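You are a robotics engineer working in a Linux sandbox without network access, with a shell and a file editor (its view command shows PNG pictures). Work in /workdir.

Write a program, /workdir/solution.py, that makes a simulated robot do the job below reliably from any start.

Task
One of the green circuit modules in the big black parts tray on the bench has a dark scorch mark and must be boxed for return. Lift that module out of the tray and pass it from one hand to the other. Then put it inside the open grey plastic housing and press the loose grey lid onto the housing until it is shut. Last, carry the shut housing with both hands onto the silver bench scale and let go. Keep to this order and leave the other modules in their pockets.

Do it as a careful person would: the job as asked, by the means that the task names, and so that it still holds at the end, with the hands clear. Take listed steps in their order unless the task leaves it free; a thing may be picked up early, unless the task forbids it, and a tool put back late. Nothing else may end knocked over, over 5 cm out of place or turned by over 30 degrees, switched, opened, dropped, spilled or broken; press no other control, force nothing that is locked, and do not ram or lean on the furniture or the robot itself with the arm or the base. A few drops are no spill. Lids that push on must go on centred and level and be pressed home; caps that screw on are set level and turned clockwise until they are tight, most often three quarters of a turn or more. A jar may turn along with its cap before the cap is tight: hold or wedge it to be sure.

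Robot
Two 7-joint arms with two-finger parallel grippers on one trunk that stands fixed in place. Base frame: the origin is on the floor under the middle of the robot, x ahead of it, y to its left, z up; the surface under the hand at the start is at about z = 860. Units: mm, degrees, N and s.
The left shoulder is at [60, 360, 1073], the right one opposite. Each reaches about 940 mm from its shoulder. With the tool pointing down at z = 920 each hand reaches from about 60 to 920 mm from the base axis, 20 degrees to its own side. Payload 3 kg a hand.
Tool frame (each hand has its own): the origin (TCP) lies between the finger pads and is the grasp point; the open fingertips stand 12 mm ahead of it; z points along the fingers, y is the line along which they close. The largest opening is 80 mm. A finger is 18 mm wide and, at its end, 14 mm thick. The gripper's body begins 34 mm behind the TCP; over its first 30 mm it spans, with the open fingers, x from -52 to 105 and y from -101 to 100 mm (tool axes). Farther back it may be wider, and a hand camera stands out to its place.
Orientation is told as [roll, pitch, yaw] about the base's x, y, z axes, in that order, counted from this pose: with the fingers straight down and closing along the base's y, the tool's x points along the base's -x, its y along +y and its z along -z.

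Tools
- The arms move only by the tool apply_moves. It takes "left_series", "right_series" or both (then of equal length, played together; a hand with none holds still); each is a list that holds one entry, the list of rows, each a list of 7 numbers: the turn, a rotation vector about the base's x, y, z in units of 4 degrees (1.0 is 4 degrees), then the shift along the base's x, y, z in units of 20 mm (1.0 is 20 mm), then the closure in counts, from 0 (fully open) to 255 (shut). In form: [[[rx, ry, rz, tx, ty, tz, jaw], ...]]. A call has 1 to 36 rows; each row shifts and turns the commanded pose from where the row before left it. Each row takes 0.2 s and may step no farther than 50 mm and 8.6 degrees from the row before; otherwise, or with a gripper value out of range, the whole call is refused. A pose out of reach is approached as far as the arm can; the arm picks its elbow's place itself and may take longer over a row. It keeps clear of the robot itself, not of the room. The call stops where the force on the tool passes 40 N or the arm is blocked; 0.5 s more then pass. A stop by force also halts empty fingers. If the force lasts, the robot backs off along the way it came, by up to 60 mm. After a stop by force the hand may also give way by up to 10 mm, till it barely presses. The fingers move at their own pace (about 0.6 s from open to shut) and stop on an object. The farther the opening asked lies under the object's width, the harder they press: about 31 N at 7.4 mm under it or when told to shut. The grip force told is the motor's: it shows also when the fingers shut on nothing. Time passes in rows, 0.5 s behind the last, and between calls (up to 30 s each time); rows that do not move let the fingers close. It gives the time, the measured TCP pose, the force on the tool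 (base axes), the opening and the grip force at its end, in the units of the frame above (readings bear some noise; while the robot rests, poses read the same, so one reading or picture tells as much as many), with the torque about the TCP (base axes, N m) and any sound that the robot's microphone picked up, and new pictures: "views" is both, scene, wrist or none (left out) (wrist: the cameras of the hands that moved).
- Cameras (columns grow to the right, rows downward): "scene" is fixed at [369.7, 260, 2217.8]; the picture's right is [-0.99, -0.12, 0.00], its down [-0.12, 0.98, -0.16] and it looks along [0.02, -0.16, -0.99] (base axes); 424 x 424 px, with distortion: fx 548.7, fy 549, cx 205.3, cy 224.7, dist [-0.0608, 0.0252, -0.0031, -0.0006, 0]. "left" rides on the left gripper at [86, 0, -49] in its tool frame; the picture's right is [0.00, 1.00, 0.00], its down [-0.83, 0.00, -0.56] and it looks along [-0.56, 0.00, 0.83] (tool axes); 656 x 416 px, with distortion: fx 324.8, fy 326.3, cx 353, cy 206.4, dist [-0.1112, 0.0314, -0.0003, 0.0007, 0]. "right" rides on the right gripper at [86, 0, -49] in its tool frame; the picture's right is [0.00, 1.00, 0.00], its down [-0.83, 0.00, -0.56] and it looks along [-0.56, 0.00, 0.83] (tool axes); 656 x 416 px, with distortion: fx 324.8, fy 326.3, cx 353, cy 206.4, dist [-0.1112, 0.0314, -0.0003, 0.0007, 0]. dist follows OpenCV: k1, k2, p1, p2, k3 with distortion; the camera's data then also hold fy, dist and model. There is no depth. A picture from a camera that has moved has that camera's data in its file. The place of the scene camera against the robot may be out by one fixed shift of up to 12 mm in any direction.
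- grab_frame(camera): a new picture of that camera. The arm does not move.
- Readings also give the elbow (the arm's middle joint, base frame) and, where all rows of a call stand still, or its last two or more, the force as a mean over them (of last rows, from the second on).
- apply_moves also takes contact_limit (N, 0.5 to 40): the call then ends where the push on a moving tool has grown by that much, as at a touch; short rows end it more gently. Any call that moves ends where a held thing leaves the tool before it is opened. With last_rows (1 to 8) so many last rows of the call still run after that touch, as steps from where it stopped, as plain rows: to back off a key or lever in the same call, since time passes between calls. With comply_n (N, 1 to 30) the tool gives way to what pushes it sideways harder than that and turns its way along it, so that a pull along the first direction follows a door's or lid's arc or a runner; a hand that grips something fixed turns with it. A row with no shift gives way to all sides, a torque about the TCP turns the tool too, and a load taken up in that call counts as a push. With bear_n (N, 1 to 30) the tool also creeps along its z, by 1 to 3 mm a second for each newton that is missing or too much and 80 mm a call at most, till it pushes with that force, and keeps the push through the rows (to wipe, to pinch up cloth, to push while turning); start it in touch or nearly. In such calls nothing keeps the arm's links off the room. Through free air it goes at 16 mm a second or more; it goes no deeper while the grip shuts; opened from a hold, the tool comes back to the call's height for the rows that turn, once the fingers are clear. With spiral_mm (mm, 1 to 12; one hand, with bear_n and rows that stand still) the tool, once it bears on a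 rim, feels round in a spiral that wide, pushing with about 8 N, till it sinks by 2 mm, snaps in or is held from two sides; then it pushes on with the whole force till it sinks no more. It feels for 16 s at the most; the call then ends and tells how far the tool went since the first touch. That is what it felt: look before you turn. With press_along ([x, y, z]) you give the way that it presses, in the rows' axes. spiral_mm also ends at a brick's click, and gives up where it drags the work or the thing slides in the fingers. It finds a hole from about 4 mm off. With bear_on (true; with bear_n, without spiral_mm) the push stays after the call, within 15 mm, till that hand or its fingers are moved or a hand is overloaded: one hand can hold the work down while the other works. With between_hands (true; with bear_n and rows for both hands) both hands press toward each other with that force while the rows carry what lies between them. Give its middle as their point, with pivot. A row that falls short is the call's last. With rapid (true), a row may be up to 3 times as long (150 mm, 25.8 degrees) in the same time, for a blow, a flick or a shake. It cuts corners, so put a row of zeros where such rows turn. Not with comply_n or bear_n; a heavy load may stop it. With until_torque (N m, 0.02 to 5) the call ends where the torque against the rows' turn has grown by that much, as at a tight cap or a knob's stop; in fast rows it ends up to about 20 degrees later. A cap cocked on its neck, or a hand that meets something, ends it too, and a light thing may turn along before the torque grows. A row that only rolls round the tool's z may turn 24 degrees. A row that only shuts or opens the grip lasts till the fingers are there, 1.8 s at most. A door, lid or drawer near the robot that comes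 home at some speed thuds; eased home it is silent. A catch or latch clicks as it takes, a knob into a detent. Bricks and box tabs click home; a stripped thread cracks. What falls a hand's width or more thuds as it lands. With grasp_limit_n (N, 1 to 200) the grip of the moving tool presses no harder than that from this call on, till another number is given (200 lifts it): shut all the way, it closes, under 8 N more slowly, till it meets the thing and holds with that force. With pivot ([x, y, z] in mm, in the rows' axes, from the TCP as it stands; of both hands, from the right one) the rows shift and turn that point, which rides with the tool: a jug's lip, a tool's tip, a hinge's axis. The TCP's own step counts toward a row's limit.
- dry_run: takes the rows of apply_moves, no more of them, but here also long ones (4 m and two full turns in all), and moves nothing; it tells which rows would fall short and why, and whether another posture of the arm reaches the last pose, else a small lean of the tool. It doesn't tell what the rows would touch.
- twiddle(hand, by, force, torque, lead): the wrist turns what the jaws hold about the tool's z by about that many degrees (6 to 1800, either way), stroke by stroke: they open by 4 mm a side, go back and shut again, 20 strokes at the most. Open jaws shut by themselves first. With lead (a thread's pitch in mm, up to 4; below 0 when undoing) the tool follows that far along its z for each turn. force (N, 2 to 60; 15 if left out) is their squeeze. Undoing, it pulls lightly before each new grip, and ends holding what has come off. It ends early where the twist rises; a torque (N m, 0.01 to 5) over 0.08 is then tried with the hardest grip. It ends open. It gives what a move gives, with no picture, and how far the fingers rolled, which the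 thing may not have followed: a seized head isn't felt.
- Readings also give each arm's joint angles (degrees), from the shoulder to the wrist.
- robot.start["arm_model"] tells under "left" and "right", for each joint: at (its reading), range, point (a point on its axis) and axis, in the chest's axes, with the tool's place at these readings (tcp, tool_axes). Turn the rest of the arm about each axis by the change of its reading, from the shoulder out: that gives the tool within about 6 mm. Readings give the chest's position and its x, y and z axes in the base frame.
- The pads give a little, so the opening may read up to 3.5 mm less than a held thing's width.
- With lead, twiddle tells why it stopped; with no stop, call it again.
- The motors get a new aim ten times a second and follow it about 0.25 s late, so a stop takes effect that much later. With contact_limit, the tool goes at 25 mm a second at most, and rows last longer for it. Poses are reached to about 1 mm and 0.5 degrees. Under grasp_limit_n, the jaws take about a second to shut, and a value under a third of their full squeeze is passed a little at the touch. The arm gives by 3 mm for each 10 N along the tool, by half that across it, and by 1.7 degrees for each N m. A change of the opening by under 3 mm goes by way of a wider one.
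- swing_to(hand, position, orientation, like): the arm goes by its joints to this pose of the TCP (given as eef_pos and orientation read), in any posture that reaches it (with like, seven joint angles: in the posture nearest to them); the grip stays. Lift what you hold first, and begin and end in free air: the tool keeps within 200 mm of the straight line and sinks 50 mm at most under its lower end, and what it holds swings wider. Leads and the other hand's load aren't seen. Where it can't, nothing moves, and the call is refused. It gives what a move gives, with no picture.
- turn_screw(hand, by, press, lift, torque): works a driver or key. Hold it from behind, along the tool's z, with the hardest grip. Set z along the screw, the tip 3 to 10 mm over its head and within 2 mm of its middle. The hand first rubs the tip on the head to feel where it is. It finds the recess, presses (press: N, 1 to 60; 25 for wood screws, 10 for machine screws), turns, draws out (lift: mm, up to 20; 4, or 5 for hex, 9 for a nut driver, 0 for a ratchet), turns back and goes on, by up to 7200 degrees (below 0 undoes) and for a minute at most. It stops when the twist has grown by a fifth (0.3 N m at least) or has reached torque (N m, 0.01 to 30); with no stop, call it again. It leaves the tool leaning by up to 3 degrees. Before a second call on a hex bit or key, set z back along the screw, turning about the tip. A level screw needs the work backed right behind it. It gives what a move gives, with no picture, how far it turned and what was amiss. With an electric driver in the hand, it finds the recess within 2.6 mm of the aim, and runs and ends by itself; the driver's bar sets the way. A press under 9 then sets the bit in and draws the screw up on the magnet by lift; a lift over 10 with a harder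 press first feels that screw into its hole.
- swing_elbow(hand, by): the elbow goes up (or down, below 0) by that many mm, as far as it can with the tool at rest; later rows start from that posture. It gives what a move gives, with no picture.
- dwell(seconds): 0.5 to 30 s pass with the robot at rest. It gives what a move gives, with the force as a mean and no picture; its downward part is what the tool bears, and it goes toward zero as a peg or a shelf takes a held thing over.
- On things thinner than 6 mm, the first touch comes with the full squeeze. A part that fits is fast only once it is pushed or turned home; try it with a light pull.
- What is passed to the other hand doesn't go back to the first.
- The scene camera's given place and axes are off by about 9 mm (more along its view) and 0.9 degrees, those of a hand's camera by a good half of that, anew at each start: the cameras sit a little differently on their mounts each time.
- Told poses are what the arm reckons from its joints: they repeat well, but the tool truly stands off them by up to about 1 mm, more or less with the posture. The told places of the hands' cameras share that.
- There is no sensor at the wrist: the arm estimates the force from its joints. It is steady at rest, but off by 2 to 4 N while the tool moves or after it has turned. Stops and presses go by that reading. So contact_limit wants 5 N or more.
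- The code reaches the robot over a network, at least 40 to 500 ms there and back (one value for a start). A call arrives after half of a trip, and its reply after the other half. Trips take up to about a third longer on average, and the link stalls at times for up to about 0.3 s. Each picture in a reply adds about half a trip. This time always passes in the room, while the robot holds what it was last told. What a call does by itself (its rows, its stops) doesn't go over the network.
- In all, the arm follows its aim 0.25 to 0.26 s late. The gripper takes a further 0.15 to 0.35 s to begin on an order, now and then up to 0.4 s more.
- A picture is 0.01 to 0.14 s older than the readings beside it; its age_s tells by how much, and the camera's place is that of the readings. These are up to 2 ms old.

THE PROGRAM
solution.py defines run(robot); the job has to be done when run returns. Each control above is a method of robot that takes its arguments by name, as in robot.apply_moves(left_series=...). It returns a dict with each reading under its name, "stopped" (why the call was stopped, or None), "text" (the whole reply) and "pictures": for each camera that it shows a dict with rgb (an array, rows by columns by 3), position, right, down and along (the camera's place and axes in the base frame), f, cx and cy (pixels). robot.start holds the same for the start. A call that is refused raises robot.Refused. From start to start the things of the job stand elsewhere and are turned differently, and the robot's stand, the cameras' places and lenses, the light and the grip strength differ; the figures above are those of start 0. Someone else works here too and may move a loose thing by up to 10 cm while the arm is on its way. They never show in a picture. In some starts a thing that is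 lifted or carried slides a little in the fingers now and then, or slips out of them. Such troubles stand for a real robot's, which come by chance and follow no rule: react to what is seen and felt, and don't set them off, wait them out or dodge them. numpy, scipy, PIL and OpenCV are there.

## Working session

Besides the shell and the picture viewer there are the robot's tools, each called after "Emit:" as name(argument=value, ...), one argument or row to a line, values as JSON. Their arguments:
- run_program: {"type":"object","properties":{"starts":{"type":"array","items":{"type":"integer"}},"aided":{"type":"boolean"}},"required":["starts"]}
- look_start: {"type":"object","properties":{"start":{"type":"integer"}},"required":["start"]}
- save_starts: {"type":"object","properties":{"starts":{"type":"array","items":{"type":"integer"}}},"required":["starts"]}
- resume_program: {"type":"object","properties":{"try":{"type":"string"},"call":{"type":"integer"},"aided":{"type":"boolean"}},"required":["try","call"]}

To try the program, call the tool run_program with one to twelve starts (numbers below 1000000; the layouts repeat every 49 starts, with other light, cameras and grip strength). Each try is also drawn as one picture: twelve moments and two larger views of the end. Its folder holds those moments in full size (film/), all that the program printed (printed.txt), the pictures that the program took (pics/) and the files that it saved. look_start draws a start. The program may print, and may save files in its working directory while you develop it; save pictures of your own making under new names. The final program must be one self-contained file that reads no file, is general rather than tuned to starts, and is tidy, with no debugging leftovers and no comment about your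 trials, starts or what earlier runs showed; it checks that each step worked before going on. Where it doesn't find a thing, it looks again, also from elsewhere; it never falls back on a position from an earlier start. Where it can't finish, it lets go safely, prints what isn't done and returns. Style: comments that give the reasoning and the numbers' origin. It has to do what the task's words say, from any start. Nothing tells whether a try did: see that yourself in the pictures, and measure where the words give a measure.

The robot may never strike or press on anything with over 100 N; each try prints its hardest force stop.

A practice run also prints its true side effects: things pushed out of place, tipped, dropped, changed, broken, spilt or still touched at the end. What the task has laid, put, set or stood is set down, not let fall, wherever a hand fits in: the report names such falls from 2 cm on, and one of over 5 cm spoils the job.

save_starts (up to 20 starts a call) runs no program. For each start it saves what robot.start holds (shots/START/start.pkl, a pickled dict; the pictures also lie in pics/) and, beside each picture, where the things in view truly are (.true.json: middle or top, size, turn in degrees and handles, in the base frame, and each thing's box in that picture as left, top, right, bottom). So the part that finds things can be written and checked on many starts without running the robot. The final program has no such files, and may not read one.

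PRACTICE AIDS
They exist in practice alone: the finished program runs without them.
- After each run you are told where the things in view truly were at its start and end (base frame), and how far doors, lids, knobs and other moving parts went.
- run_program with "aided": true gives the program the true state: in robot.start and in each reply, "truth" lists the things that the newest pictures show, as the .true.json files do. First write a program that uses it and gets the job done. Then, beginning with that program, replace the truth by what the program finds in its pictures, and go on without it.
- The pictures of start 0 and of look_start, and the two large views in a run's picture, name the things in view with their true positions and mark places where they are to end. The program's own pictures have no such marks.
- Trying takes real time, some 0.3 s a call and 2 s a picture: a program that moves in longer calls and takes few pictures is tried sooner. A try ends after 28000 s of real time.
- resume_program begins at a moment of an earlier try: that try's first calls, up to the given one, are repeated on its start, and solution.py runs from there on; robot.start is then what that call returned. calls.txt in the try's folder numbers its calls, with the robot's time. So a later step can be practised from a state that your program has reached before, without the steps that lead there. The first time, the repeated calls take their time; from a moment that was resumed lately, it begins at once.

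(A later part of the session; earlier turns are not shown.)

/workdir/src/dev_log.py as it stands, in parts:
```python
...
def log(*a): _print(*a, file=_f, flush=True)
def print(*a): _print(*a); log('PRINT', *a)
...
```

Emit:
run_program(
  starts=[4,5,20,36,40,47,1,21,24,28,46,18],
  aided=true,
)

```text
start 4: the program ran to its end; ended at 261 s after 118 calls; force stops 0; side effects: none; picture: runs/012_start4/film.png
truly, at the start (base frame, mm): scorched control module middle [689.0, 120.0, 924.0], turned 0.0 degrees; module housing middle [509.0, 74.0, 879.0], turned 93.0 degrees; bench scale middle [454.0, 374.0, 869.0], turned -163.0 degrees; green test button middle [695.0, 367.0, 921.0], slid to -0.0 (shut 0.0, open 4.0); housing lid middle [500.0, -230.0, 913.0], turned -90.0 degrees; control module middle [689.0, -201.0, 924.0], turned 0.0 degrees; duct tape middle [480.0, -230.0, 884.0], turned -90.0 degrees; tester power switch middle [695.0, 525.0, 927.0], turned to 0.0 degrees (shut 0.0, open 90.0); yellow lot label middle [607.0, 145.0, 906.0], turned -90.0 degrees; control module middle [792.0, -40.0, 924.0], turned 0.0 degrees; control module middle [689.0, -360.0, 924.0], turned 0.0 degrees; tester lid middle [846.0, 445.0, 963.0], turned to 0.0 degrees (shut 0.0, open 100.0); sprung test probes middle [835.0, 444.0, 935.0], slid to -0.0 (shut 0.0, open 5.0); control module middle [791.0, -360.0, 924.0], turned 0.0 degrees; control module middle [896.0, -201.0, 924.0], turned 0.0 degrees
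truly, at the end (base frame, mm): scorched control module middle [458.0, 381.0, 897.0], turned -135.0 degrees; module housing middle [455.0, 378.0, 897.0], turned 45.0 degrees; bench scale middle [454.0, 374.0, 869.0], turned -163.0 degrees; housing lid middle [455.0, 378.0, 914.0], turned -136.0 degrees; bench scale tare button middle [377.0, 441.0, 879.0], slid to -0.0 (shut 0.0, open 2.0); tester power switch middle [695.0, 525.0, 927.0], turned to 0.0 degrees (shut 0.0, open 90.0); control module middle [689.0, -360.0, 924.0], turned 0.0 degrees; duct tape middle [480.0, -230.0, 884.0], turned -90.0 degrees; green test button middle [695.0, 367.0, 921.0], slid to -0.0 (shut 0.0, open 4.0); control module middle [791.0, -360.0, 924.0], turned 0.0 degrees; control module middle [689.0, -201.0, 924.0], turned 0.0 degrees
truly, parts that move: green test button slides from 0 (shut) to 4 (open) mm: -0 at the start, -0 to -0 on the way, -0 at the end; tester power switch turns from 0 (shut) to 90 (open) degrees: 0 at the start, 0 to 0 on the way, 0 at the end; tester lid turns from 0 (shut) to 100 (open) degrees: 0 at the start, 0 to 0 on the way, 0 at the end; sprung test probes slides from 0 (shut) to 5 (open) mm: -0 at the start, -0 to -0 on the way, -0 at the end; bench scale tare button slides from 0 (shut) to 2 (open) mm: -0 at the start, -0 to -0 on the way, -0 at the end

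start 5: the program ran to its end; ended at 265 s after 134 calls; force stops 0; side effects: none; picture: runs/012_start5/film.png
truly, at the start (base frame, mm): scorched control module middle [734.0, 114.0, 924.0], turned 0.0 degrees; module housing middle [544.0, -49.0, 879.0], turned 81.0 degrees; bench scale middle [447.0, 166.0, 869.0], turned 68.0 degrees; housing lid middle [500.0, -180.0, 913.0], turned -90.0 degrees; control module middle [734.0, -207.0, 924.0], turned 0.0 degrees; control module middle [734.0, -366.0, 924.0], turned 0.0 degrees; green test button middle [695.0, 417.0, 921.0], slid to -0.0 (shut 0.0, open 4.0); duct tape middle [480.0, -180.0, 884.0], turned -90.0 degrees; yellow lot label middle [652.0, 139.0, 906.0], turned -90.0 degrees; bench scale tare button middle [547.0, 184.0, 879.0], slid to -0.0 (shut 0.0, open 2.0); control module middle [836.0, -366.0, 924.0], turned 0.0 degrees; tester lid middle [846.0, 495.0, 963.0], turned to 0.0 degrees (shut 0.0, open 100.0); tester power switch middle [695.0, 575.0, 927.0], turned to 0.0 degrees (shut 0.0, open 90.0); sprung test probes middle [834.0, 495.0, 935.0], slid to -0.0 (shut 0.0, open 5.0); control module middle [837.0, -46.0, 924.0], turned 0.0 degrees; control module middle [941.0, -207.0, 924.0], turned 0.0 degrees
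truly, at the end (base frame, mm): scorched control module middle [446.0, 171.0, 897.0], turned -97.0 degrees; module housing middle [445.0, 169.0, 897.0], turned 83.0 degrees; bench scale middle [447.0, 166.0, 869.0], turned 68.0 degrees; green test button middle [695.0, 417.0, 921.0], slid to -0.0 (shut 0.0, open 4.0); control module middle [734.0, -366.0, 924.0], turned 0.0 degrees; duct tape middle [480.0, -180.0, 884.0], turned -90.0 degrees; housing lid middle [445.0, 169.0, 914.0], turned -96.0 degrees; bench scale tare button middle [547.0, 184.0, 879.0], slid to -0.0 (shut 0.0, open 2.0)
truly, parts that move: green test button slides from 0 (shut) to 4 (open) mm: -0 at the start, -0 to -0 on the way, -0 at the end; bench scale tare button slides from 0 (shut) to 2 (open) mm: -0 at the start, -0 to -0 on the way, -0 at the end; tester lid turns from 0 (shut) to 100 (open) degrees: 0 at the start, 0 to 0 on the way, 0 at the end; tester power switch turns from 0 (shut) to 90 (open) degrees: 0 at the start, 0 to 0 on the way, 0 at the end; sprung test probes slides from 0 (shut) to 5 (open) mm: -0 at the start, -0 to -0 on the way, -0 at the end; right bench drawer slides from 0 (shut) to 220 (open) mm: 0 at the start, 0 to 0 on the way, 0 at the end
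setback: the left hand does not hold the housing

start 20: the program ran to its end; ended at 238 s after 122 calls; force stops 0; side effects: none; picture: runs/012_start20/film.png
truly, at the start (base frame, mm): scorched control module middle [634.0, 137.0, 924.0], turned 0.0 degrees; module housing middle [400.0, -3.0, 879.0], turned -90.0 degrees; bench scale middle [388.0, 179.0, 869.0], turned 103.0 degrees; control module middle [634.0, -184.0, 924.0], turned 0.0 degrees; housing lid middle [400.0, -130.0, 913.0], turned -90.0 degrees; control module middle [634.0, -343.0, 924.0], turned 0.0 degrees; duct tape middle [380.0, -130.0, 884.0], turned -90.0 degrees; yellow lot label middle [552.0, 162.0, 906.0], turned -90.0 degrees; control module middle [737.0, -23.0, 924.0], turned 0.0 degrees; control module middle [736.0, -343.0, 924.0], turned 0.0 degrees; bench scale tare button middle [459.0, 252.0, 879.0], slid to -0.0 (shut 0.0, open 2.0); control module middle [841.0, -184.0, 924.0], turned 0.0 degrees; bench parts tray middle [840.0, -103.0, 912.0], turned 0.0 degrees; green test button middle [595.0, 467.0, 921.0], slid to -0.0 (shut 0.0, open 4.0); control module middle [840.0, -344.0, 924.0], turned 0.0 degrees; control module middle [840.0, 136.0, 924.0], turned 0.0 degrees
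truly, at the end (base frame, mm): scorched control module middle [417.0, 5.0, 879.0], turned -90.0 degrees; module housing middle [419.0, 3.0, 879.0], turned -91.0 degrees; bench scale middle [388.0, 179.0, 869.0], turned 103.0 degrees; control module middle [634.0, -184.0, 924.0], turned 0.0 degrees; bench scale tare button middle [459.0, 252.0, 879.0], slid to -0.0 (shut 0.0, open 2.0); yellow lot label middle [552.0, 162.0, 906.0], turned -90.0 degrees; duct tape middle [380.0, -130.0, 884.0], turned -90.0 degrees; housing lid middle [419.0, 3.0, 896.0], turned -91.0 degrees; green test button middle [595.0, 467.0, 921.0], slid to -0.0 (shut 0.0, open 4.0); control module middle [634.0, -343.0, 924.0], turned 0.0 degrees; control module middle [737.0, -23.0, 924.0], turned 0.0 degrees
truly, parts that move: bench scale tare button slides from 0 (shut) to 2 (open) mm: -0 at the start, -0 to -0 on the way, -0 at the end; green test button slides from 0 (shut) to 4 (open) mm: -0 at the start, -0 to -0 on the way, -0 at the end; tester power switch turns from 0 (shut) to 90 (open) degrees: 0 at the start, 0 to 0 on the way, 0 at the end; tester lid turns from 0 (shut) to 100 (open) degrees: 0 at the start, 0 to 0 on the way, 0 at the end; right bench drawer slides from 0 (shut) to 220 (open) mm: 0 at the start, 0 to 0 on the way, 0 at the end
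setback: there is no room to work at the housing
setback: there is no room to work at the housing
setback: there is no room to work at the housing

start 36: the program ran to its end; ended at 293 s after 146 calls; force stops 0; side effects: none; picture: runs/012_start36/film.png
truly, at the start (base frame, mm): scorched control module middle [719.0, 170.0, 924.0], turned 0.0 degrees; module housing middle [535.0, 119.0, 879.0], turned 23.0 degrees; bench scale middle [473.0, 536.0, 869.0], turned 102.0 degrees; green test button middle [645.0, 417.0, 921.0], slid to -0.0 (shut 0.0, open 4.0); yellow lot label middle [637.0, 195.0, 906.0], turned -90.0 degrees; housing lid middle [450.0, -180.0, 913.0], turned -90.0 degrees; duct tape middle [430.0, -180.0, 884.0], turned -90.0 degrees; tester power switch middle [645.0, 575.0, 927.0], turned to 0.0 degrees (shut 0.0, open 90.0); control module middle [719.0, -151.0, 924.0], turned 0.0 degrees; tester lid middle [796.0, 495.0, 963.0], turned to 0.0 degrees (shut 0.0, open 100.0); bench scale tare button middle [546.0, 608.0, 879.0], slid to -0.0 (shut 0.0, open 2.0); sprung test probes middle [784.0, 495.0, 935.0], slid to -0.0 (shut 0.0, open 5.0); control module middle [822.0, 10.0, 924.0], turned 0.0 degrees; control module middle [719.0, -310.0, 924.0], turned 0.0 degrees
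truly, at the end (base frame, mm): scorched control module middle [461.0, 507.0, 897.0], turned -159.0 degrees; module housing middle [460.0, 506.0, 897.0], turned 21.0 degrees; bench scale middle [473.0, 536.0, 869.0], turned 102.0 degrees; housing lid middle [460.0, 506.0, 914.0], turned -160.0 degrees; bench scale tare button middle [546.0, 608.0, 879.0], slid to -0.0 (shut 0.0, open 2.0); tester power switch middle [645.0, 575.0, 927.0], turned to 0.0 degrees (shut 0.0, open 90.0); green test button middle [645.0, 417.0, 921.0], slid to -0.0 (shut 0.0, open 4.0); duct tape middle [430.0, -180.0, 884.0], turned -90.0 degrees; control module middle [719.0, -310.0, 924.0], turned 0.0 degrees; tester lid middle [796.0, 495.0, 963.0], turned to 0.0 degrees (shut 0.0, open 100.0); sprung test probes middle [784.0, 495.0, 935.0], slid to -0.0 (shut 0.0, open 5.0); yellow lot label middle [637.0, 195.0, 906.0], turned -90.0 degrees
truly, parts that move: green test button slides from 0 (shut) to 4 (open) mm: -0 at the start, -0 to -0 on the way, -0 at the end; tester power switch turns from 0 (shut) to 90 (open) degrees: 0 at the start, 0 to 0 on the way, 0 at the end; tester lid turns from 0 (shut) to 100 (open) degrees: 0 at the start, 0 to 0 on the way, 0 at the end; bench scale tare button slides from 0 (shut) to 2 (open) mm: -0 at the start, -0 to -0 on the way, -0 at the end; sprung test probes slides from 0 (shut) to 5 (open) mm: -0 at the start, -0 to -0 on the way, -0 at the end
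setback: a move was stopped (stopped in row 2 (left hand): the held thing left the tool; the commanded pose is now the measured one)
setback: the module met the housing on its way in

start 40: the program ran to its end; ended at 159 s after 74 calls; force stops 0; side effects: mod is still touched; picture: runs/012_start40/film.png
truly, at the start (base frame, mm): scorched control module middle [684.0, 262.0, 924.0], turned 0.0 degrees; module housing middle [378.0, 99.0, 879.0], turned 157.0 degrees; bench scale middle [475.0, 585.0, 869.0], turned -176.0 degrees; green test button middle [645.0, 467.0, 921.0], slid to -0.0 (shut 0.0, open 4.0); housing lid middle [450.0, -130.0, 913.0], turned -90.0 degrees; bench scale tare button middle [414.0, 667.0, 879.0], slid to -0.0 (shut 0.0, open 2.0); yellow lot label middle [602.0, 287.0, 906.0], turned -90.0 degrees; tester power switch middle [645.0, 625.0, 927.0], turned to 0.0 degrees (shut 0.0, open 90.0); control module middle [684.0, -59.0, 924.0], turned 0.0 degrees; duct tape middle [430.0, -130.0, 884.0], turned -90.0 degrees; control module middle [787.0, 102.0, 924.0], turned 0.0 degrees; control module middle [684.0, -218.0, 924.0], turned 0.0 degrees; tester lid middle [796.0, 545.0, 963.0], turned to 0.0 degrees (shut 0.0, open 100.0); sprung test probes middle [784.0, 545.0, 935.0], slid to -0.0 (shut 0.0, open 5.0)
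truly, at the end (base frame, mm): scorched control module middle [440.0, 487.0, 1081.0], turned 0.0 degrees; module housing middle [378.0, 99.0, 879.0], turned 157.0 degrees; bench scale middle [475.0, 585.0, 869.0], turned -176.0 degrees; bench scale tare button middle [414.0, 667.0, 879.0], slid to -0.0 (shut 0.0, open 2.0); green test button middle [645.0, 467.0, 921.0], slid to -0.0 (shut 0.0, open 4.0); tester power switch middle [645.0, 625.0, 927.0], turned to 0.0 degrees (shut 0.0, open 90.0); housing lid middle [450.0, -130.0, 913.0], turned -90.0 degrees; yellow lot label middle [602.0, 287.0, 906.0], turned -90.0 degrees; duct tape middle [430.0, -130.0, 884.0], turned -90.0 degrees; control module middle [684.0, -59.0, 924.0], turned 0.0 degrees; tester lid middle [796.0, 545.0, 963.0], turned to 0.0 degrees (shut 0.0, open 100.0); sprung test probes middle [784.0, 545.0, 935.0], slid to -0.0 (shut 0.0, open 5.0); control module middle [684.0, -218.0, 924.0], turned 0.0 degrees
truly, parts that move: green test button slides from 0 (shut) to 4 (open) mm: -0 at the start, -0 to -0 on the way, -0 at the end; bench scale tare button slides from 0 (shut) to 2 (open) mm: -0 at the start, -0 to -0 on the way, -0 at the end; tester power switch turns from 0 (shut) to 90 (open) degrees: 0 at the start, 0 to 0 on the way, 0 at the end; tester lid turns from 0 (shut) to 100 (open) degrees: 0 at the start, 0 to 0 on the way, 0 at the end; sprung test probes slides from 0 (shut) to 5 (open) mm: -0 at the start, -0 to -0 on the way, -0 at the end; right bench drawer slides from 0 (shut) to 220 (open) mm: 0 at the start, 0 to 0 on the way, 0 at the end
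setback: the right fingers met the module on their way in
setback: the right fingers met the module on their way in
setback: the right fingers met the module on their way in

start 47: the program ran to its end; ended at 253 s after 122 calls; force stops 0; side effects: none; picture: runs/012_start47/film.png
truly, at the start (base frame, mm): scorched control module middle [664.0, 170.0, 924.0], turned 0.0 degrees; module housing middle [314.0, 228.0, 879.0], turned 153.0 degrees; bench scale middle [375.0, 487.0, 869.0], turned 45.0 degrees; bench scale tare button middle [475.0, 465.0, 879.0], slid to -0.0 (shut 0.0, open 2.0); green test button middle [595.0, 417.0, 921.0], slid to -0.0 (shut 0.0, open 4.0); yellow lot label middle [582.0, 195.0, 906.0], turned -90.0 degrees; tester power switch middle [595.0, 575.0, 927.0], turned to 0.0 degrees (shut 0.0, open 90.0); housing lid middle [400.0, -180.0, 913.0], turned -90.0 degrees; control module middle [664.0, -151.0, 924.0], turned 0.0 degrees; control module middle [767.0, 10.0, 924.0], turned 0.0 degrees; duct tape middle [380.0, -180.0, 884.0], turned -90.0 degrees; tester lid middle [746.0, 495.0, 963.0], turned to 0.0 degrees (shut 0.0, open 100.0); sprung test probes middle [735.0, 494.0, 935.0], slid to -0.0 (shut 0.0, open 5.0)
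truly, at the end (base frame, mm): scorched control module middle [371.0, 487.0, 897.0], turned 172.0 degrees; module housing middle [373.0, 485.0, 897.0], turned 172.0 degrees; bench scale middle [375.0, 487.0, 869.0], turned 45.0 degrees; housing lid middle [373.0, 485.0, 915.0], turned 172.0 degrees; bench scale tare button middle [475.0, 465.0, 879.0], slid to -0.0 (shut 0.0, open 2.0); tester power switch middle [595.0, 575.0, 927.0], turned to 0.0 degrees (shut 0.0, open 90.0); green test button middle [595.0, 417.0, 921.0], slid to -0.0 (shut 0.0, open 4.0); tester lid middle [746.0, 495.0, 963.0], turned to 0.0 degrees (shut 0.0, open 100.0); control module middle [664.0, -310.0, 924.0], turned 0.0 degrees; sprung test probes middle [735.0, 494.0, 935.0], slid to -0.0 (shut 0.0, open 5.0); duct tape middle [380.0, -180.0, 884.0], turned -90.0 degrees; control module middle [766.0, -310.0, 924.0], turned 0.0 degrees
truly, parts that move: bench scale tare button slides from 0 (shut) to 2 (open) mm: -0 at the start, -0 to -0 on the way, -0 at the end; green test button slides from 0 (shut) to 4 (open) mm: -0 at the start, -0 to -0 on the way, -0 at the end; tester power switch turns from 0 (shut) to 90 (open) degrees: 0 at the start, 0 to 0 on the way, 0 at the end; tester lid turns from 0 (shut) to 100 (open) degrees: 0 at the start, 0 to 0 on the way, 0 at the end; sprung test probes slides from 0 (shut) to 5 (open) mm: -0 at the start, -0 to -0 on the way, -0 at the end; right bench drawer slides from 0 (shut) to 220 (open) mm: 0 at the start, 0 to 0 on the way, 0 at the end; middle bench drawer slides from 0 (shut) to 220 (open) mm: 0 at the start, 0 to 0 on the way, 0 at the end
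setback: the left hand does not hold the housing
no snap

start 1: the program ran to its end; ended at 217 s after 106 calls; force stops 0; side effects: none; picture: runs/012_start1/film.png
truly, at the start (base frame, mm): scorched control module middle [834.0, 37.0, 924.0], turned 0.0 degrees; module housing middle [518.0, -77.0, 879.0], turned 164.0 degrees; bench scale middle [594.0, 249.0, 869.0], turned 33.0 degrees; housing lid middle [600.0, -230.0, 913.0], turned -90.0 degrees; duct tape middle [580.0, -230.0, 884.0], turned -90.0 degrees; bench scale tare button middle [687.0, 207.0, 879.0], slid to -0.0 (shut 0.0, open 2.0); green test button middle [795.0, 367.0, 921.0], slid to -0.0 (shut 0.0, open 4.0); yellow lot label middle [752.0, 62.0, 906.0], turned -90.0 degrees; control module middle [834.0, -284.0, 924.0], turned 0.0 degrees; tester power switch middle [795.0, 525.0, 927.0], turned to 0.0 degrees (shut 0.0, open 90.0); tester lid middle [946.0, 445.0, 963.0], turned to 0.0 degrees (shut 0.0, open 100.0); sprung test probes middle [935.0, 444.0, 935.0], slid to -0.0 (shut 0.0, open 5.0)
truly, at the end (base frame, mm): scorched control module middle [597.0, 250.0, 897.0], turned -177.0 degrees; module housing middle [597.0, 248.0, 897.0], turned -177.0 degrees; bench scale middle [594.0, 249.0, 869.0], turned 33.0 degrees; housing lid middle [597.0, 248.0, 914.0], turned -177.0 degrees; duct tape middle [580.0, -230.0, 884.0], turned -90.0 degrees; tester power switch middle [795.0, 525.0, 927.0], turned to 0.0 degrees (shut 0.0, open 90.0)
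truly, parts that move: bench scale tare button slides from 0 (shut) to 2 (open) mm: -0 at the start, -0 to -0 on the way, -0 at the end; green test button slides from 0 (shut) to 4 (open) mm: -0 at the start, -0 to -0 on the way, -0 at the end; tester power switch turns from 0 (shut) to 90 (open) degrees: 0 at the start, 0 to 0 on the way, 0 at the end; tester lid turns from 0 (shut) to 100 (open) degrees: 0 at the start, 0 to 0 on the way, 0 at the end; sprung test probes slides from 0 (shut) to 5 (open) mm: -0 at the start, -0 to -0 on the way, -0 at the end; right bench drawer slides from 0 (shut) to 220 (open) mm: 0 at the start, 0 to 0 on the way, 0 at the end

start 21: the program ran to its end; ended at 173 s after 87 calls; force stops 0; side effects: mod is still touched; housing was dragged, not carried; picture: runs/012_start21/film.png
truly, at the start (base frame, mm): scorched control module middle [684.0, 110.0, 924.0], turned 0.0 degrees; module housing middle [478.0, -20.0, 879.0], turned 80.0 degrees; bench scale middle [404.0, 455.0, 869.0], turned -22.0 degrees; housing lid middle [450.0, -180.0, 913.0], turned -90.0 degrees; control module middle [684.0, -211.0, 924.0], turned 0.0 degrees; duct tape middle [430.0, -180.0, 884.0], turned -90.0 degrees; bench scale tare button middle [423.0, 355.0, 879.0], slid to -0.0 (shut 0.0, open 2.0); yellow lot label middle [602.0, 135.0, 906.0], turned -90.0 degrees; control module middle [787.0, -50.0, 924.0], turned 0.0 degrees; green test button middle [645.0, 417.0, 921.0], slid to -0.0 (shut 0.0, open 4.0); control module middle [684.0, -370.0, 924.0], turned 0.0 degrees; tester power switch middle [645.0, 575.0, 927.0], turned to 0.0 degrees (shut 0.0, open 90.0)
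truly, at the end (base frame, mm): scorched control module middle [440.0, 485.0, 1080.0], turned 0.0 degrees; module housing middle [461.0, 74.0, 879.0], turned 41.0 degrees; bench scale middle [404.0, 455.0, 869.0], turned -22.0 degrees; bench scale tare button middle [423.0, 355.0, 879.0], slid to -0.0 (shut 0.0, open 2.0); tester power switch middle [645.0, 575.0, 927.0], turned to 0.0 degrees (shut 0.0, open 90.0); green test button middle [645.0, 417.0, 921.0], slid to -0.0 (shut 0.0, open 4.0); housing lid middle [450.0, -180.0, 913.0], turned -90.0 degrees; duct tape middle [430.0, -180.0, 884.0], turned -90.0 degrees; control module middle [684.0, -211.0, 924.0], turned 0.0 degrees; tester lid middle [796.0, 495.0, 963.0], turned to 0.0 degrees (shut 0.0, open 100.0)
truly, parts that move: bench scale tare button slides from 0 (shut) to 2 (open) mm: -0 at the start, -0 to -0 on the way, -0 at the end; green test button slides from 0 (shut) to 4 (open) mm: -0 at the start, -0 to -0 on the way, -0 at the end; tester power switch turns from 0 (shut) to 90 (open) degrees: 0 at the start, 0 to 0 on the way, 0 at the end; tester lid turns from 0 (shut) to 100 (open) degrees: 0 at the start, 0 to 0 on the way, 0 at the end; sprung test probes slides from 0 (shut) to 5 (open) mm: -0 at the start, -0 to -0 on the way, -0 at the end; right bench drawer slides from 0 (shut) to 220 (open) mm: 0 at the start, 0 to 0 on the way, 0 at the end
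setback: the fingers met something on their way to the housing
setback: the right fingers met the module on their way in
setback: the right fingers met the module on their way in

start 24: the program ran to its end; ended at 279 s after 131 calls; force stops 0; side effects: none; picture: runs/012_start24/film.png
truly, at the start (base frame, mm): scorched control module middle [634.0, 139.0, 924.0], turned 0.0 degrees; module housing middle [349.0, 46.0, 879.0], turned 118.0 degrees; bench scale middle [360.0, 460.0, 869.0], turned -14.0 degrees; control module middle [634.0, -182.0, 924.0], turned 0.0 degrees; green test button middle [595.0, 467.0, 921.0], slid to -0.0 (shut 0.0, open 4.0); control module middle [737.0, -21.0, 924.0], turned 0.0 degrees; housing lid middle [400.0, -130.0, 913.0], turned -90.0 degrees; control module middle [634.0, -341.0, 924.0], turned 0.0 degrees; tester lid middle [746.0, 545.0, 963.0], turned to 0.0 degrees (shut 0.0, open 100.0); control module middle [841.0, -182.0, 924.0], turned 0.0 degrees; sprung test probes middle [734.0, 545.0, 935.0], slid to -0.0 (shut 0.0, open 5.0); control module middle [736.0, -341.0, 924.0], turned 0.0 degrees; tester power switch middle [595.0, 625.0, 927.0], turned to 0.0 degrees (shut 0.0, open 90.0); bench scale tare button middle [392.0, 363.0, 879.0], slid to -0.0 (shut 0.0, open 2.0); duct tape middle [380.0, -130.0, 884.0], turned -90.0 degrees; bench parts tray middle [840.0, -101.0, 912.0], turned 0.0 degrees
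truly, at the end (base frame, mm): scorched control module middle [359.0, 464.0, 897.0], turned -62.0 degrees; module housing middle [362.0, 463.0, 897.0], turned 117.0 degrees; bench scale middle [360.0, 460.0, 869.0], turned -14.0 degrees; housing lid middle [363.0, 464.0, 914.0], turned -63.0 degrees; green test button middle [595.0, 467.0, 921.0], slid to -0.0 (shut 0.0, open 4.0); bench scale tare button middle [392.0, 363.0, 879.0], slid to -0.0 (shut 0.0, open 2.0); control module middle [634.0, -341.0, 924.0], turned 0.0 degrees; tester lid middle [746.0, 545.0, 963.0], turned to 0.0 degrees (shut 0.0, open 100.0); sprung test probes middle [734.0, 545.0, 935.0], slid to -0.0 (shut 0.0, open 5.0); control module middle [736.0, -341.0, 924.0], turned 0.0 degrees; control module middle [634.0, -182.0, 924.0], turned 0.0 degrees; duct tape middle [380.0, -130.0, 884.0], turned -90.0 degrees; yellow lot label middle [552.0, 164.0, 906.0], turned -90.0 degrees
truly, parts that move: green test button slides from 0 (shut) to 4 (open) mm: -0 at the start, -0 to -0 on the way, -0 at the end; tester lid turns from 0 (shut) to 100 (open) degrees: 0 at the start, 0 to 0 on the way, 0 at the end; sprung test probes slides from 0 (shut) to 5 (open) mm: -0 at the start, -0 to -0 on the way, -0 at the end; tester power switch turns from 0 (shut) to 90 (open) degrees: 0 at the start, 0 to 0 on the way, 0 at the end; bench scale tare button slides from 0 (shut) to 2 (open) mm: -0 at the start, -0 to -0 on the way, -0 at the end; right bench drawer slides from 0 (shut) to 220 (open) mm: 0 at the start, 0 to 0 on the way, 0 at the end; middle bench drawer slides from 0 (shut) to 220 (open) mm: 0 at the start, 0 to 0 on the way, 0 at the end

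start 28: the program ran to its end; ended at 247 s after 106 calls; force stops 0; side effects: none; picture: runs/012_start28/film.png
truly, at the start (base frame, mm): scorched control module middle [626.0, 120.0, 924.0], turned 0.0 degrees; module housing middle [385.0, 21.0, 879.0], turned 15.0 degrees; bench scale middle [445.0, 410.0, 869.0], turned -89.0 degrees; control module middle [626.0, -201.0, 924.0], turned 0.0 degrees; green test button middle [645.0, 367.0, 921.0], slid to -0.0 (shut 0.0, open 4.0); control module middle [626.0, -360.0, 924.0], turned 0.0 degrees; control module middle [728.0, -360.0, 924.0], turned 0.0 degrees; housing lid middle [450.0, -230.0, 913.0], turned -90.0 degrees; control module middle [833.0, -201.0, 924.0], turned 0.0 degrees; control module middle [729.0, -40.0, 924.0], turned 0.0 degrees; tester lid middle [796.0, 445.0, 963.0], turned to 0.0 degrees (shut 0.0, open 100.0); sprung test probes middle [785.0, 444.0, 935.0], slid to -0.0 (shut 0.0, open 5.0); tester power switch middle [645.0, 525.0, 927.0], turned to 0.0 degrees (shut 0.0, open 90.0); duct tape middle [430.0, -230.0, 884.0], turned -90.0 degrees; control module middle [832.0, -361.0, 924.0], turned 0.0 degrees; bench parts tray middle [832.0, -120.0, 912.0], turned 0.0 degrees
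truly, at the end (base frame, mm): scorched control module middle [448.0, 414.0, 897.0], turned -164.0 degrees; module housing middle [447.0, 412.0, 897.0], turned 16.0 degrees; bench scale middle [445.0, 410.0, 869.0], turned -89.0 degrees; housing lid middle [448.0, 413.0, 914.0], turned -164.0 degrees; tester power switch middle [645.0, 525.0, 927.0], turned to 0.0 degrees (shut 0.0, open 90.0); bench scale tare button middle [360.0, 354.0, 879.0], slid to -0.0 (shut 0.0, open 2.0); control module middle [626.0, -360.0, 924.0], turned 0.0 degrees; green test button middle [645.0, 367.0, 921.0], slid to -0.0 (shut 0.0, open 4.0); duct tape middle [430.0, -230.0, 884.0], turned -90.0 degrees; control module middle [728.0, -360.0, 924.0], turned 0.0 degrees; control module middle [626.0, -201.0, 924.0], turned 0.0 degrees; tester lid middle [796.0, 445.0, 963.0], turned to 0.0 degrees (shut 0.0, open 100.0); sprung test probes middle [785.0, 444.0, 935.0], slid to -0.0 (shut 0.0, open 5.0)
truly, parts that move: green test button slides from 0 (shut) to 4 (open) mm: -0 at the start, -0 to -0 on the way, -0 at the end; tester lid turns from 0 (shut) to 100 (open) degrees: 0 at the start, 0 to 0 on the way, 0 at the end; sprung test probes slides from 0 (shut) to 5 (open) mm: -0 at the start, -0 to -0 on the way, -0 at the end; tester power switch turns from 0 (shut) to 90 (open) degrees: 0 at the start, 0 to 0 on the way, 0 at the end; bench scale tare button slides from 0 (shut) to 2 (open) mm: -0 at the start, -0 to -0 on the way, -0 at the end; right bench drawer slides from 0 (shut) to 220 (open) mm: 0 at the start, 0 to 0 on the way, 0 at the end; middle bench drawer slides from 0 (shut) to 220 (open) mm: 0 at the start, 0 to 0 on the way, 0 at the end

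start 46: the program ran to its end; ended at 280 s after 118 calls; force stops 0; side effects: none; picture: runs/012_start46/film.png
truly, at the start (base frame, mm): scorched control module middle [643.0, 170.0, 924.0], turned 0.0 degrees; module housing middle [454.0, 116.0, 879.0], turned -63.0 degrees; bench scale middle [375.0, 347.0, 869.0], turned 12.0 degrees; green test button middle [645.0, 417.0, 921.0], slid to -0.0 (shut 0.0, open 4.0); control module middle [643.0, -151.0, 924.0], turned 0.0 degrees; housing lid middle [450.0, -180.0, 913.0], turned -90.0 degrees; duct tape middle [430.0, -180.0, 884.0], turned -90.0 degrees; tester power switch middle [645.0, 575.0, 927.0], turned to 0.0 degrees (shut 0.0, open 90.0); tester lid middle [796.0, 495.0, 963.0], turned to 0.0 degrees (shut 0.0, open 100.0); control module middle [746.0, 10.0, 924.0], turned 0.0 degrees; sprung test probes middle [784.0, 495.0, 935.0], slid to -0.0 (shut 0.0, open 5.0); yellow lot label middle [561.0, 195.0, 906.0], turned -90.0 degrees; control module middle [643.0, -310.0, 924.0], turned 0.0 degrees; bench scale tare button middle [447.0, 275.0, 879.0], slid to -0.0 (shut 0.0, open 2.0); control module middle [745.0, -310.0, 924.0], turned 0.0 degrees; control module middle [850.0, -151.0, 924.0], turned 0.0 degrees
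truly, at the end (base frame, mm): scorched control module middle [373.0, 344.0, 897.0], turned -55.0 degrees; module housing middle [373.0, 344.0, 897.0], turned -56.0 degrees; bench scale middle [375.0, 347.0, 869.0], turned 12.0 degrees; housing lid middle [373.0, 344.0, 915.0], turned -56.0 degrees; tester power switch middle [645.0, 575.0, 927.0], turned to 0.0 degrees (shut 0.0, open 90.0); green test button middle [645.0, 417.0, 921.0], slid to -0.0 (shut 0.0, open 4.0); bench scale tare button middle [447.0, 275.0, 879.0], slid to -0.0 (shut 0.0, open 2.0); control module middle [643.0, -310.0, 924.0], turned 0.0 degrees; duct tape middle [430.0, -180.0, 884.0], turned -90.0 degrees; tester lid middle [796.0, 495.0, 963.0], turned to 0.0 degrees (shut 0.0, open 100.0); sprung test probes middle [784.0, 495.0, 935.0], slid to -0.0 (shut 0.0, open 5.0); yellow lot label middle [561.0, 195.0, 906.0], turned -90.0 degrees; control module middle [745.0, -310.0, 924.0], turned 0.0 degrees
truly, parts that move: green test button slides from 0 (shut) to 4 (open) mm: -0 at the start, -0 to -0 on the way, -0 at the end; tester power switch turns from 0 (shut) to 90 (open) degrees: 0 at the start, 0 to 0 on the way, 0 at the end; tester lid turns from 0 (shut) to 100 (open) degrees: 0 at the start, 0 to 0 on the way, 0 at the end; sprung test probes slides from 0 (shut) to 5 (open) mm: -0 at the start, -0 to -0 on the way, -0 at the end; bench scale tare button slides from 0 (shut) to 2 (open) mm: -0 at the start, -0 to -0 on the way, -0 at the end; right bench drawer slides from 0 (shut) to 220 (open) mm: 0 at the start, 0 to 0 on the way, 0 at the end
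no snap

start 18: the program ran to its end; ended at 150 s after 82 calls; force stops 0; side effects: housing was dragged, not carried; scorched control module was let fall 2 cm into its place; picture: runs/012_start18/film.png
truly, at the start (base frame, mm): scorched control module middle [684.0, 149.0, 924.0], turned 0.0 degrees; module housing middle [496.0, -38.0, 879.0], turned -149.0 degrees; bench scale middle [460.0, 500.0, 869.0], turned -54.0 degrees; housing lid middle [450.0, -230.0, 913.0], turned -90.0 degrees; green test button middle [645.0, 367.0, 921.0], slid to -0.0 (shut 0.0, open 4.0); control module middle [684.0, -172.0, 924.0], turned 0.0 degrees; duct tape middle [430.0, -230.0, 884.0], turned -90.0 degrees; tester lid middle [796.0, 445.0, 963.0], turned to 0.0 degrees (shut 0.0, open 100.0); tester power switch middle [645.0, 525.0, 927.0], turned to 0.0 degrees (shut 0.0, open 90.0); yellow lot label middle [602.0, 174.0, 906.0], turned -90.0 degrees; sprung test probes middle [784.0, 445.0, 935.0], slid to -0.0 (shut 0.0, open 5.0); control module middle [684.0, -331.0, 924.0], turned 0.0 degrees; bench scale tare button middle [423.0, 405.0, 879.0], slid to -0.0 (shut 0.0, open 2.0); control module middle [787.0, -11.0, 924.0], turned 0.0 degrees; control module middle [786.0, -331.0, 924.0], turned 0.0 degrees; control module middle [891.0, -172.0, 924.0], turned 0.0 degrees
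truly, at the end (base frame, mm): scorched control module middle [664.0, 160.0, 941.0], turned -2.0 degrees; module housing middle [432.0, -4.0, 879.0], turned -168.0 degrees; bench scale middle [460.0, 500.0, 869.0], turned -54.0 degrees; housing lid middle [450.0, -230.0, 913.0], turned -90.0 degrees; green test button middle [645.0, 367.0, 921.0], slid to -0.0 (shut 0.0, open 4.0); duct tape middle [430.0, -230.0, 884.0], turned -90.0 degrees; yellow lot label middle [602.0, 174.0, 906.0], turned -90.0 degrees; control module middle [684.0, -172.0, 924.0], turned 0.0 degrees; bench scale tare button middle [423.0, 405.0, 879.0], slid to -0.0 (shut 0.0, open 2.0); tester power switch middle [645.0, 525.0, 927.0], turned to 0.0 degrees (shut 0.0, open 90.0); control module middle [684.0, -331.0, 924.0], turned 0.0 degrees
truly, parts that move: green test button slides from 0 (shut) to 4 (open) mm: -0 at the start, -0 to -0 on the way, -0 at the end; tester lid turns from 0 (shut) to 100 (open) degrees: 0 at the start, 0 to 0 on the way, 0 at the end; tester power switch turns from 0 (shut) to 90 (open) degrees: 0 at the start, 0 to 0 on the way, 0 at the end; sprung test probes slides from 0 (shut) to 5 (open) mm: -0 at the start, -0 to -0 on the way, -0 at the end; bench scale tare button slides from 0 (shut) to 2 (open) mm: -0 at the start, -0 to -0 on the way, -0 at the end
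setback: the fingers met something on their way to the housing
setback: a move was stopped (stopped in row 5 (left hand): the held thing left the tool; the commanded pose is now the measured one)
setback: a move was stopped (stopped in row 8 (left hand): the held thing left the tool; the commanded pose is now the measured one)
```

```bash
cd /workdir
cat > tools/ev.py <<'E'
import sys,re
# events of a run: pictures with changes, measurements, stops, prints
for d in sys.argv[1:]:
    print('==',d)
    for l in open(f'/workdir/runs/{d}/log.txt'):
        l=l.rstrip()
        if 'PIC' in l and '|' not in l: continue
        if l.startswith('   track') and max(abs(float(x)) for x in re.findall(r'-?\d+\.?\d*',l))<2.5: continue
        if 'PIC' in l or l.startswith('  ') or 'PRINT' in l or 'STOP' in l or 'heard' in l:
            l=re.sub(r' J\[.*?\]','',l).replace('.0','').replace('the force on the tool changed by as much as was asked; the commanded pose now lies on the row\'s line, as far along as the tool got','touch').replace('box_module.','').replace('.shot','').replace('locate.look_at','loc')
            l=re.sub(r'STOP (.{45}).*?(heard.*)?$',r'STOP \1 \2',l)
            print(l[:200])
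E
python3 tools/ev.py 012_start5 012_start36 012_start40 012_start21 012_start18
```

```text
== 012_start5
3 PIC left get_bearings.survey  | module ([734, 114, 924], 0, 0) | housing ([544, -49, 879], 81, 0) | scale ([447, 166, 869], 68, 0) | lid ([500, -180, 913], -90, 0) | tape ([480, -180, 884], -90, 0)
PRINT setback: the left hand does not hold the housing
34 PIC left recover.survey  | housing ([492, -13, 879], 82, 0)
52 PIC left make_room.loc  | housing ([432, -12, 879], 82, 0)
63 PIC left pass_over.in_hand  | module ([550, -60, 960], -90, 0)
   held module off [-0.4 -1.4 -0.2] yaw -0.3 tilt 0 0.2
67 PIC right pass_over.track  | module ([550, -60, 959], -90, 0)
74 PIC right put_module_in.track  | module ([435, -10, 978], -97, 15)
   held module off [-0.3  0.3  0.9] yaw 0.3 tilt 15 15.2
81 PIC right loc  | module ([433, -12, 879], -98, 0)
94 PIC right shut_lid.track  | lid ([371, -4, 982], -98, 1)
   held lid off [ 0.5 -0.5 -0. ] yaw -0.2 tilt 1 0.4
100 t190 shut_lid.feel 6 r [474, -57, 909] F[1, -1, 1] w42.9 STOP stopped in row 5 (right hand): touch stopped  
105 t200 shut_lid.feel 8 r [433, -16, 916] F[-2, 0, 2] w0 STOP stopped in row 8 (right hand): touch heard: s 
110 PIC left weigh.loc  | module ([437, -18, 879], -98, 0) | housing ([436, -19, 879], 82, 0) | lid ([436, -19, 896], -98, 0)
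125 PIC left weigh.track  | module ([450, 166, 923], -97, 0) | housing ([449, 164, 923], 83, 0) | lid ([449, 164, 940], -97, 0)
133 PIC left weigh.loc  | module ([446, 171, 897], -97, 0) | housing ([445, 169, 897], 83, 0) | lid ([445, 169, 914], -96, 0)
== 012_start36
3 PIC left get_bearings.survey  | module ([719, 170, 924], 0, 0) | housing ([535, 119, 879], 23, 0) | scale ([473, 536, 869], 102, 0) | lid ([450, -180, 913], -90, 0) | tape ([430, -180, 884], -90, 0)
36 PIC left make_room.loc  | housing ([499, 120, 879], 33, 0)
46 t86 pass_over.travel.fly.move 21 l [689, 214, 971] F[-1, -1, 0] w0 STOP stopped in row 2 (left hand): the held thing  
PRINT setback: a move was stopped (stopped in row 2 (left hand): the held thing left the tool; the commanded pose is now the measured one)
50 PIC left recover.survey  | module ([717, 170, 924], 0, 0)
65 PIC left pass_over.in_hand  | module ([379, 0, 960], -90, 0)
   held module off [ 0.  -1.  -0.6] yaw -0.1 tilt 0 0.2
76 PIC right put_module_in.track  | module ([504, 118, 975], -145, 17)
   held module off [-1.3  1.9 -2.4] yaw 0.8 tilt 17 15.7
79 t149 put_module_in.feel 13 r [466, 117, 924] F[-1, -1, -1] w73.4 STOP stopped in row 9 (right hand): touch stopped  
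PRINT setback: the module met the housing on its way in
84 PIC left recover.survey  | module ([451, -518, 1099], 180, 20)
87 PIC right put_module_in.track  | module ([503, 118, 975], -146, 17)
   held module off [-1.   1.8 -2.3] yaw 0.1 tilt 17 15.4
94 PIC right loc  | module ([500, 121, 879], -147, 0)
107 PIC right shut_lid.track  | lid ([467, 170, 979], -147, 7)
   held lid off [-0.7  0.8 -3. ] yaw -0.1 tilt 7 0.1
113 t218 shut_lid.feel 5 r [492, 59, 909] F[1, 0, 2] w42.7 STOP stopped in row 5 (right hand): touch stopped  
118 t227 shut_lid.feel 8 r [496, 117, 916] F[1, 0, 2] w0 STOP stopped in row 8 (right hand): touch heard: s 
122 PIC left weigh.loc  | module ([499, 114, 879], -147, 0) | housing ([498, 113, 879], 33, 0)
126 PIC right weigh.loc  | lid ([498, 113, 896], -147, 0)
137 PIC left weigh.track  | module ([462, 505, 924], -160, 1) | housing ([461, 504, 924], 20, 1) | lid ([461, 504, 941], -161, 1)
145 PIC left weigh.loc  | module ([461, 507, 897], -159, 0) | housing ([460, 506, 897], 21, 0) | lid ([460, 506, 914], -160, 0)
== 012_start40
3 PIC left get_bearings.survey  | module ([684, 262, 924], 0, 0) | housing ([378, 99, 879], 157, 0) | scale ([475, 585, 869], -176, 0) | lid ([450, -130, 913], -90, 0) | tape ([430, -130, 884], -90, 0
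35 PIC left pass_over.in_hand  | module ([480, 241, 960], -90, 0)
   held module off [-0.8 -0.6 -0.6] yaw -0.4 tilt 0 0.2
PRINT setback: the right fingers met the module on their way in
46 PIC right recover.survey  | module ([441, 486, 1083], -1, 22)
49 PIC left pass_over.in_hand  | module ([480, 243, 954], -90, 8)
   held module off [-2.7 -1.2 -6.3] yaw -0.2 tilt 8 0.3
53 PIC right pass_over.track  | module ([480, 243, 953], -90, 8)
   track module [-2.7 -1.3 -7.3 -0.2  0.2 -0.2]
PRINT setback: the right fingers met the module on their way in
60 PIC right recover.survey  | module ([440, 487, 1081], 0, 27)
63 PIC left pass_over.in_hand  | module ([480, 244, 951], -90, 12)
   held module off [-3.9 -0.6 -9.5] yaw -0.1 tilt 12 0.3
   track module [-3.9 -0.6 -9.5 -0.3  0.1 -0.1]
PRINT setback: the right fingers met the module on their way in
74 PIC right recover.survey  | module ([440, 487, 1081], 0, 26)
== 012_start21
3 PIC left get_bearings.survey  | module ([684, 110, 924], 0, 0) | housing ([478, -20, 879], 80, 0) | scale ([404, 455, 869], -22, 0) | lid ([450, -180, 913], -90, 0) | tape ([430, -180, 884], -90, 0)
29 t58 make_room.grasp.feel 6 l [422, 19, 910] F[0, 1, 1] w24.1 STOP stopped in row 5 (left hand): touch stopped i 
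PRINT setback: the fingers met something on their way to the housing
33 PIC left recover.survey  | housing ([472, 62, 879], 81, 0)
51 PIC left make_room.loc  | housing ([461, 74, 879], 41, 0)
62 PIC left pass_over.in_hand  | module ([379, 239, 960], -90, 1)
   held module off [-0.1 -0.4 -0.5] yaw -0.1 tilt 1 0.1
66 PIC right pass_over.track  | module ([378, 240, 960], -90, 1)
PRINT setback: the right fingers met the module on their way in
73 PIC right recover.survey  | module ([442, 485, 1081], 0, 25)
76 PIC left pass_over.in_hand  | module ([380, 243, 953], -90, 11)
   held module off [-2.6 -0.  -7.2] yaw -0.2 tilt 11 0.1
   track module [-2.6 -0.  -7.2  0.1  0.1 -0.2]
PRINT setback: the right fingers met the module on their way in
87 PIC right recover.survey  | module ([440, 485, 1080], 0, 29)
== 012_start18
3 PIC left get_bearings.survey  | module ([684, 149, 924], 0, 0) | housing ([496, -38, 879], -149, 0) | scale ([460, 500, 869], -54, 0) | lid ([450, -230, 913], -90, 0) | tape ([430, -230, 884], -90, 
29 t56 make_room.grasp.feel 6 l [464, 16, 910] F[0, 0, 0] w24.1 STOP stopped in row 5 (left hand): touch stopped i 
PRINT setback: the fingers met something on their way to the housing
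33 PIC left recover.survey  | housing ([431, -4, 879], -148, 0)
51 PIC left make_room.loc  | housing ([432, -4, 879], -168, 0)
60 t113 move 5 l [653, 192, 965] F[2, -1, 0] w0 STOP stopped in row 5 (left hand): the held thing  
PRINT setback: a move was stopped (stopped in row 5 (left hand): the held thing left the tool; the commanded pose is now the measured one)
64 PIC left recover.survey  | module ([683, 148, 924], 0, 0)
78 t144 pass_over.travel.fly.move 21 l [609, 191, 1030] F[0, 1, 0] w0 STOP stopped in row 8 (left hand): the held thing  
PRINT setback: a move was stopped (stopped in row 8 (left hand): the held thing left the tool; the commanded pose is now the measured one)
81 PIC left recover.survey  | module ([664, 160, 941], -2, 0)
```

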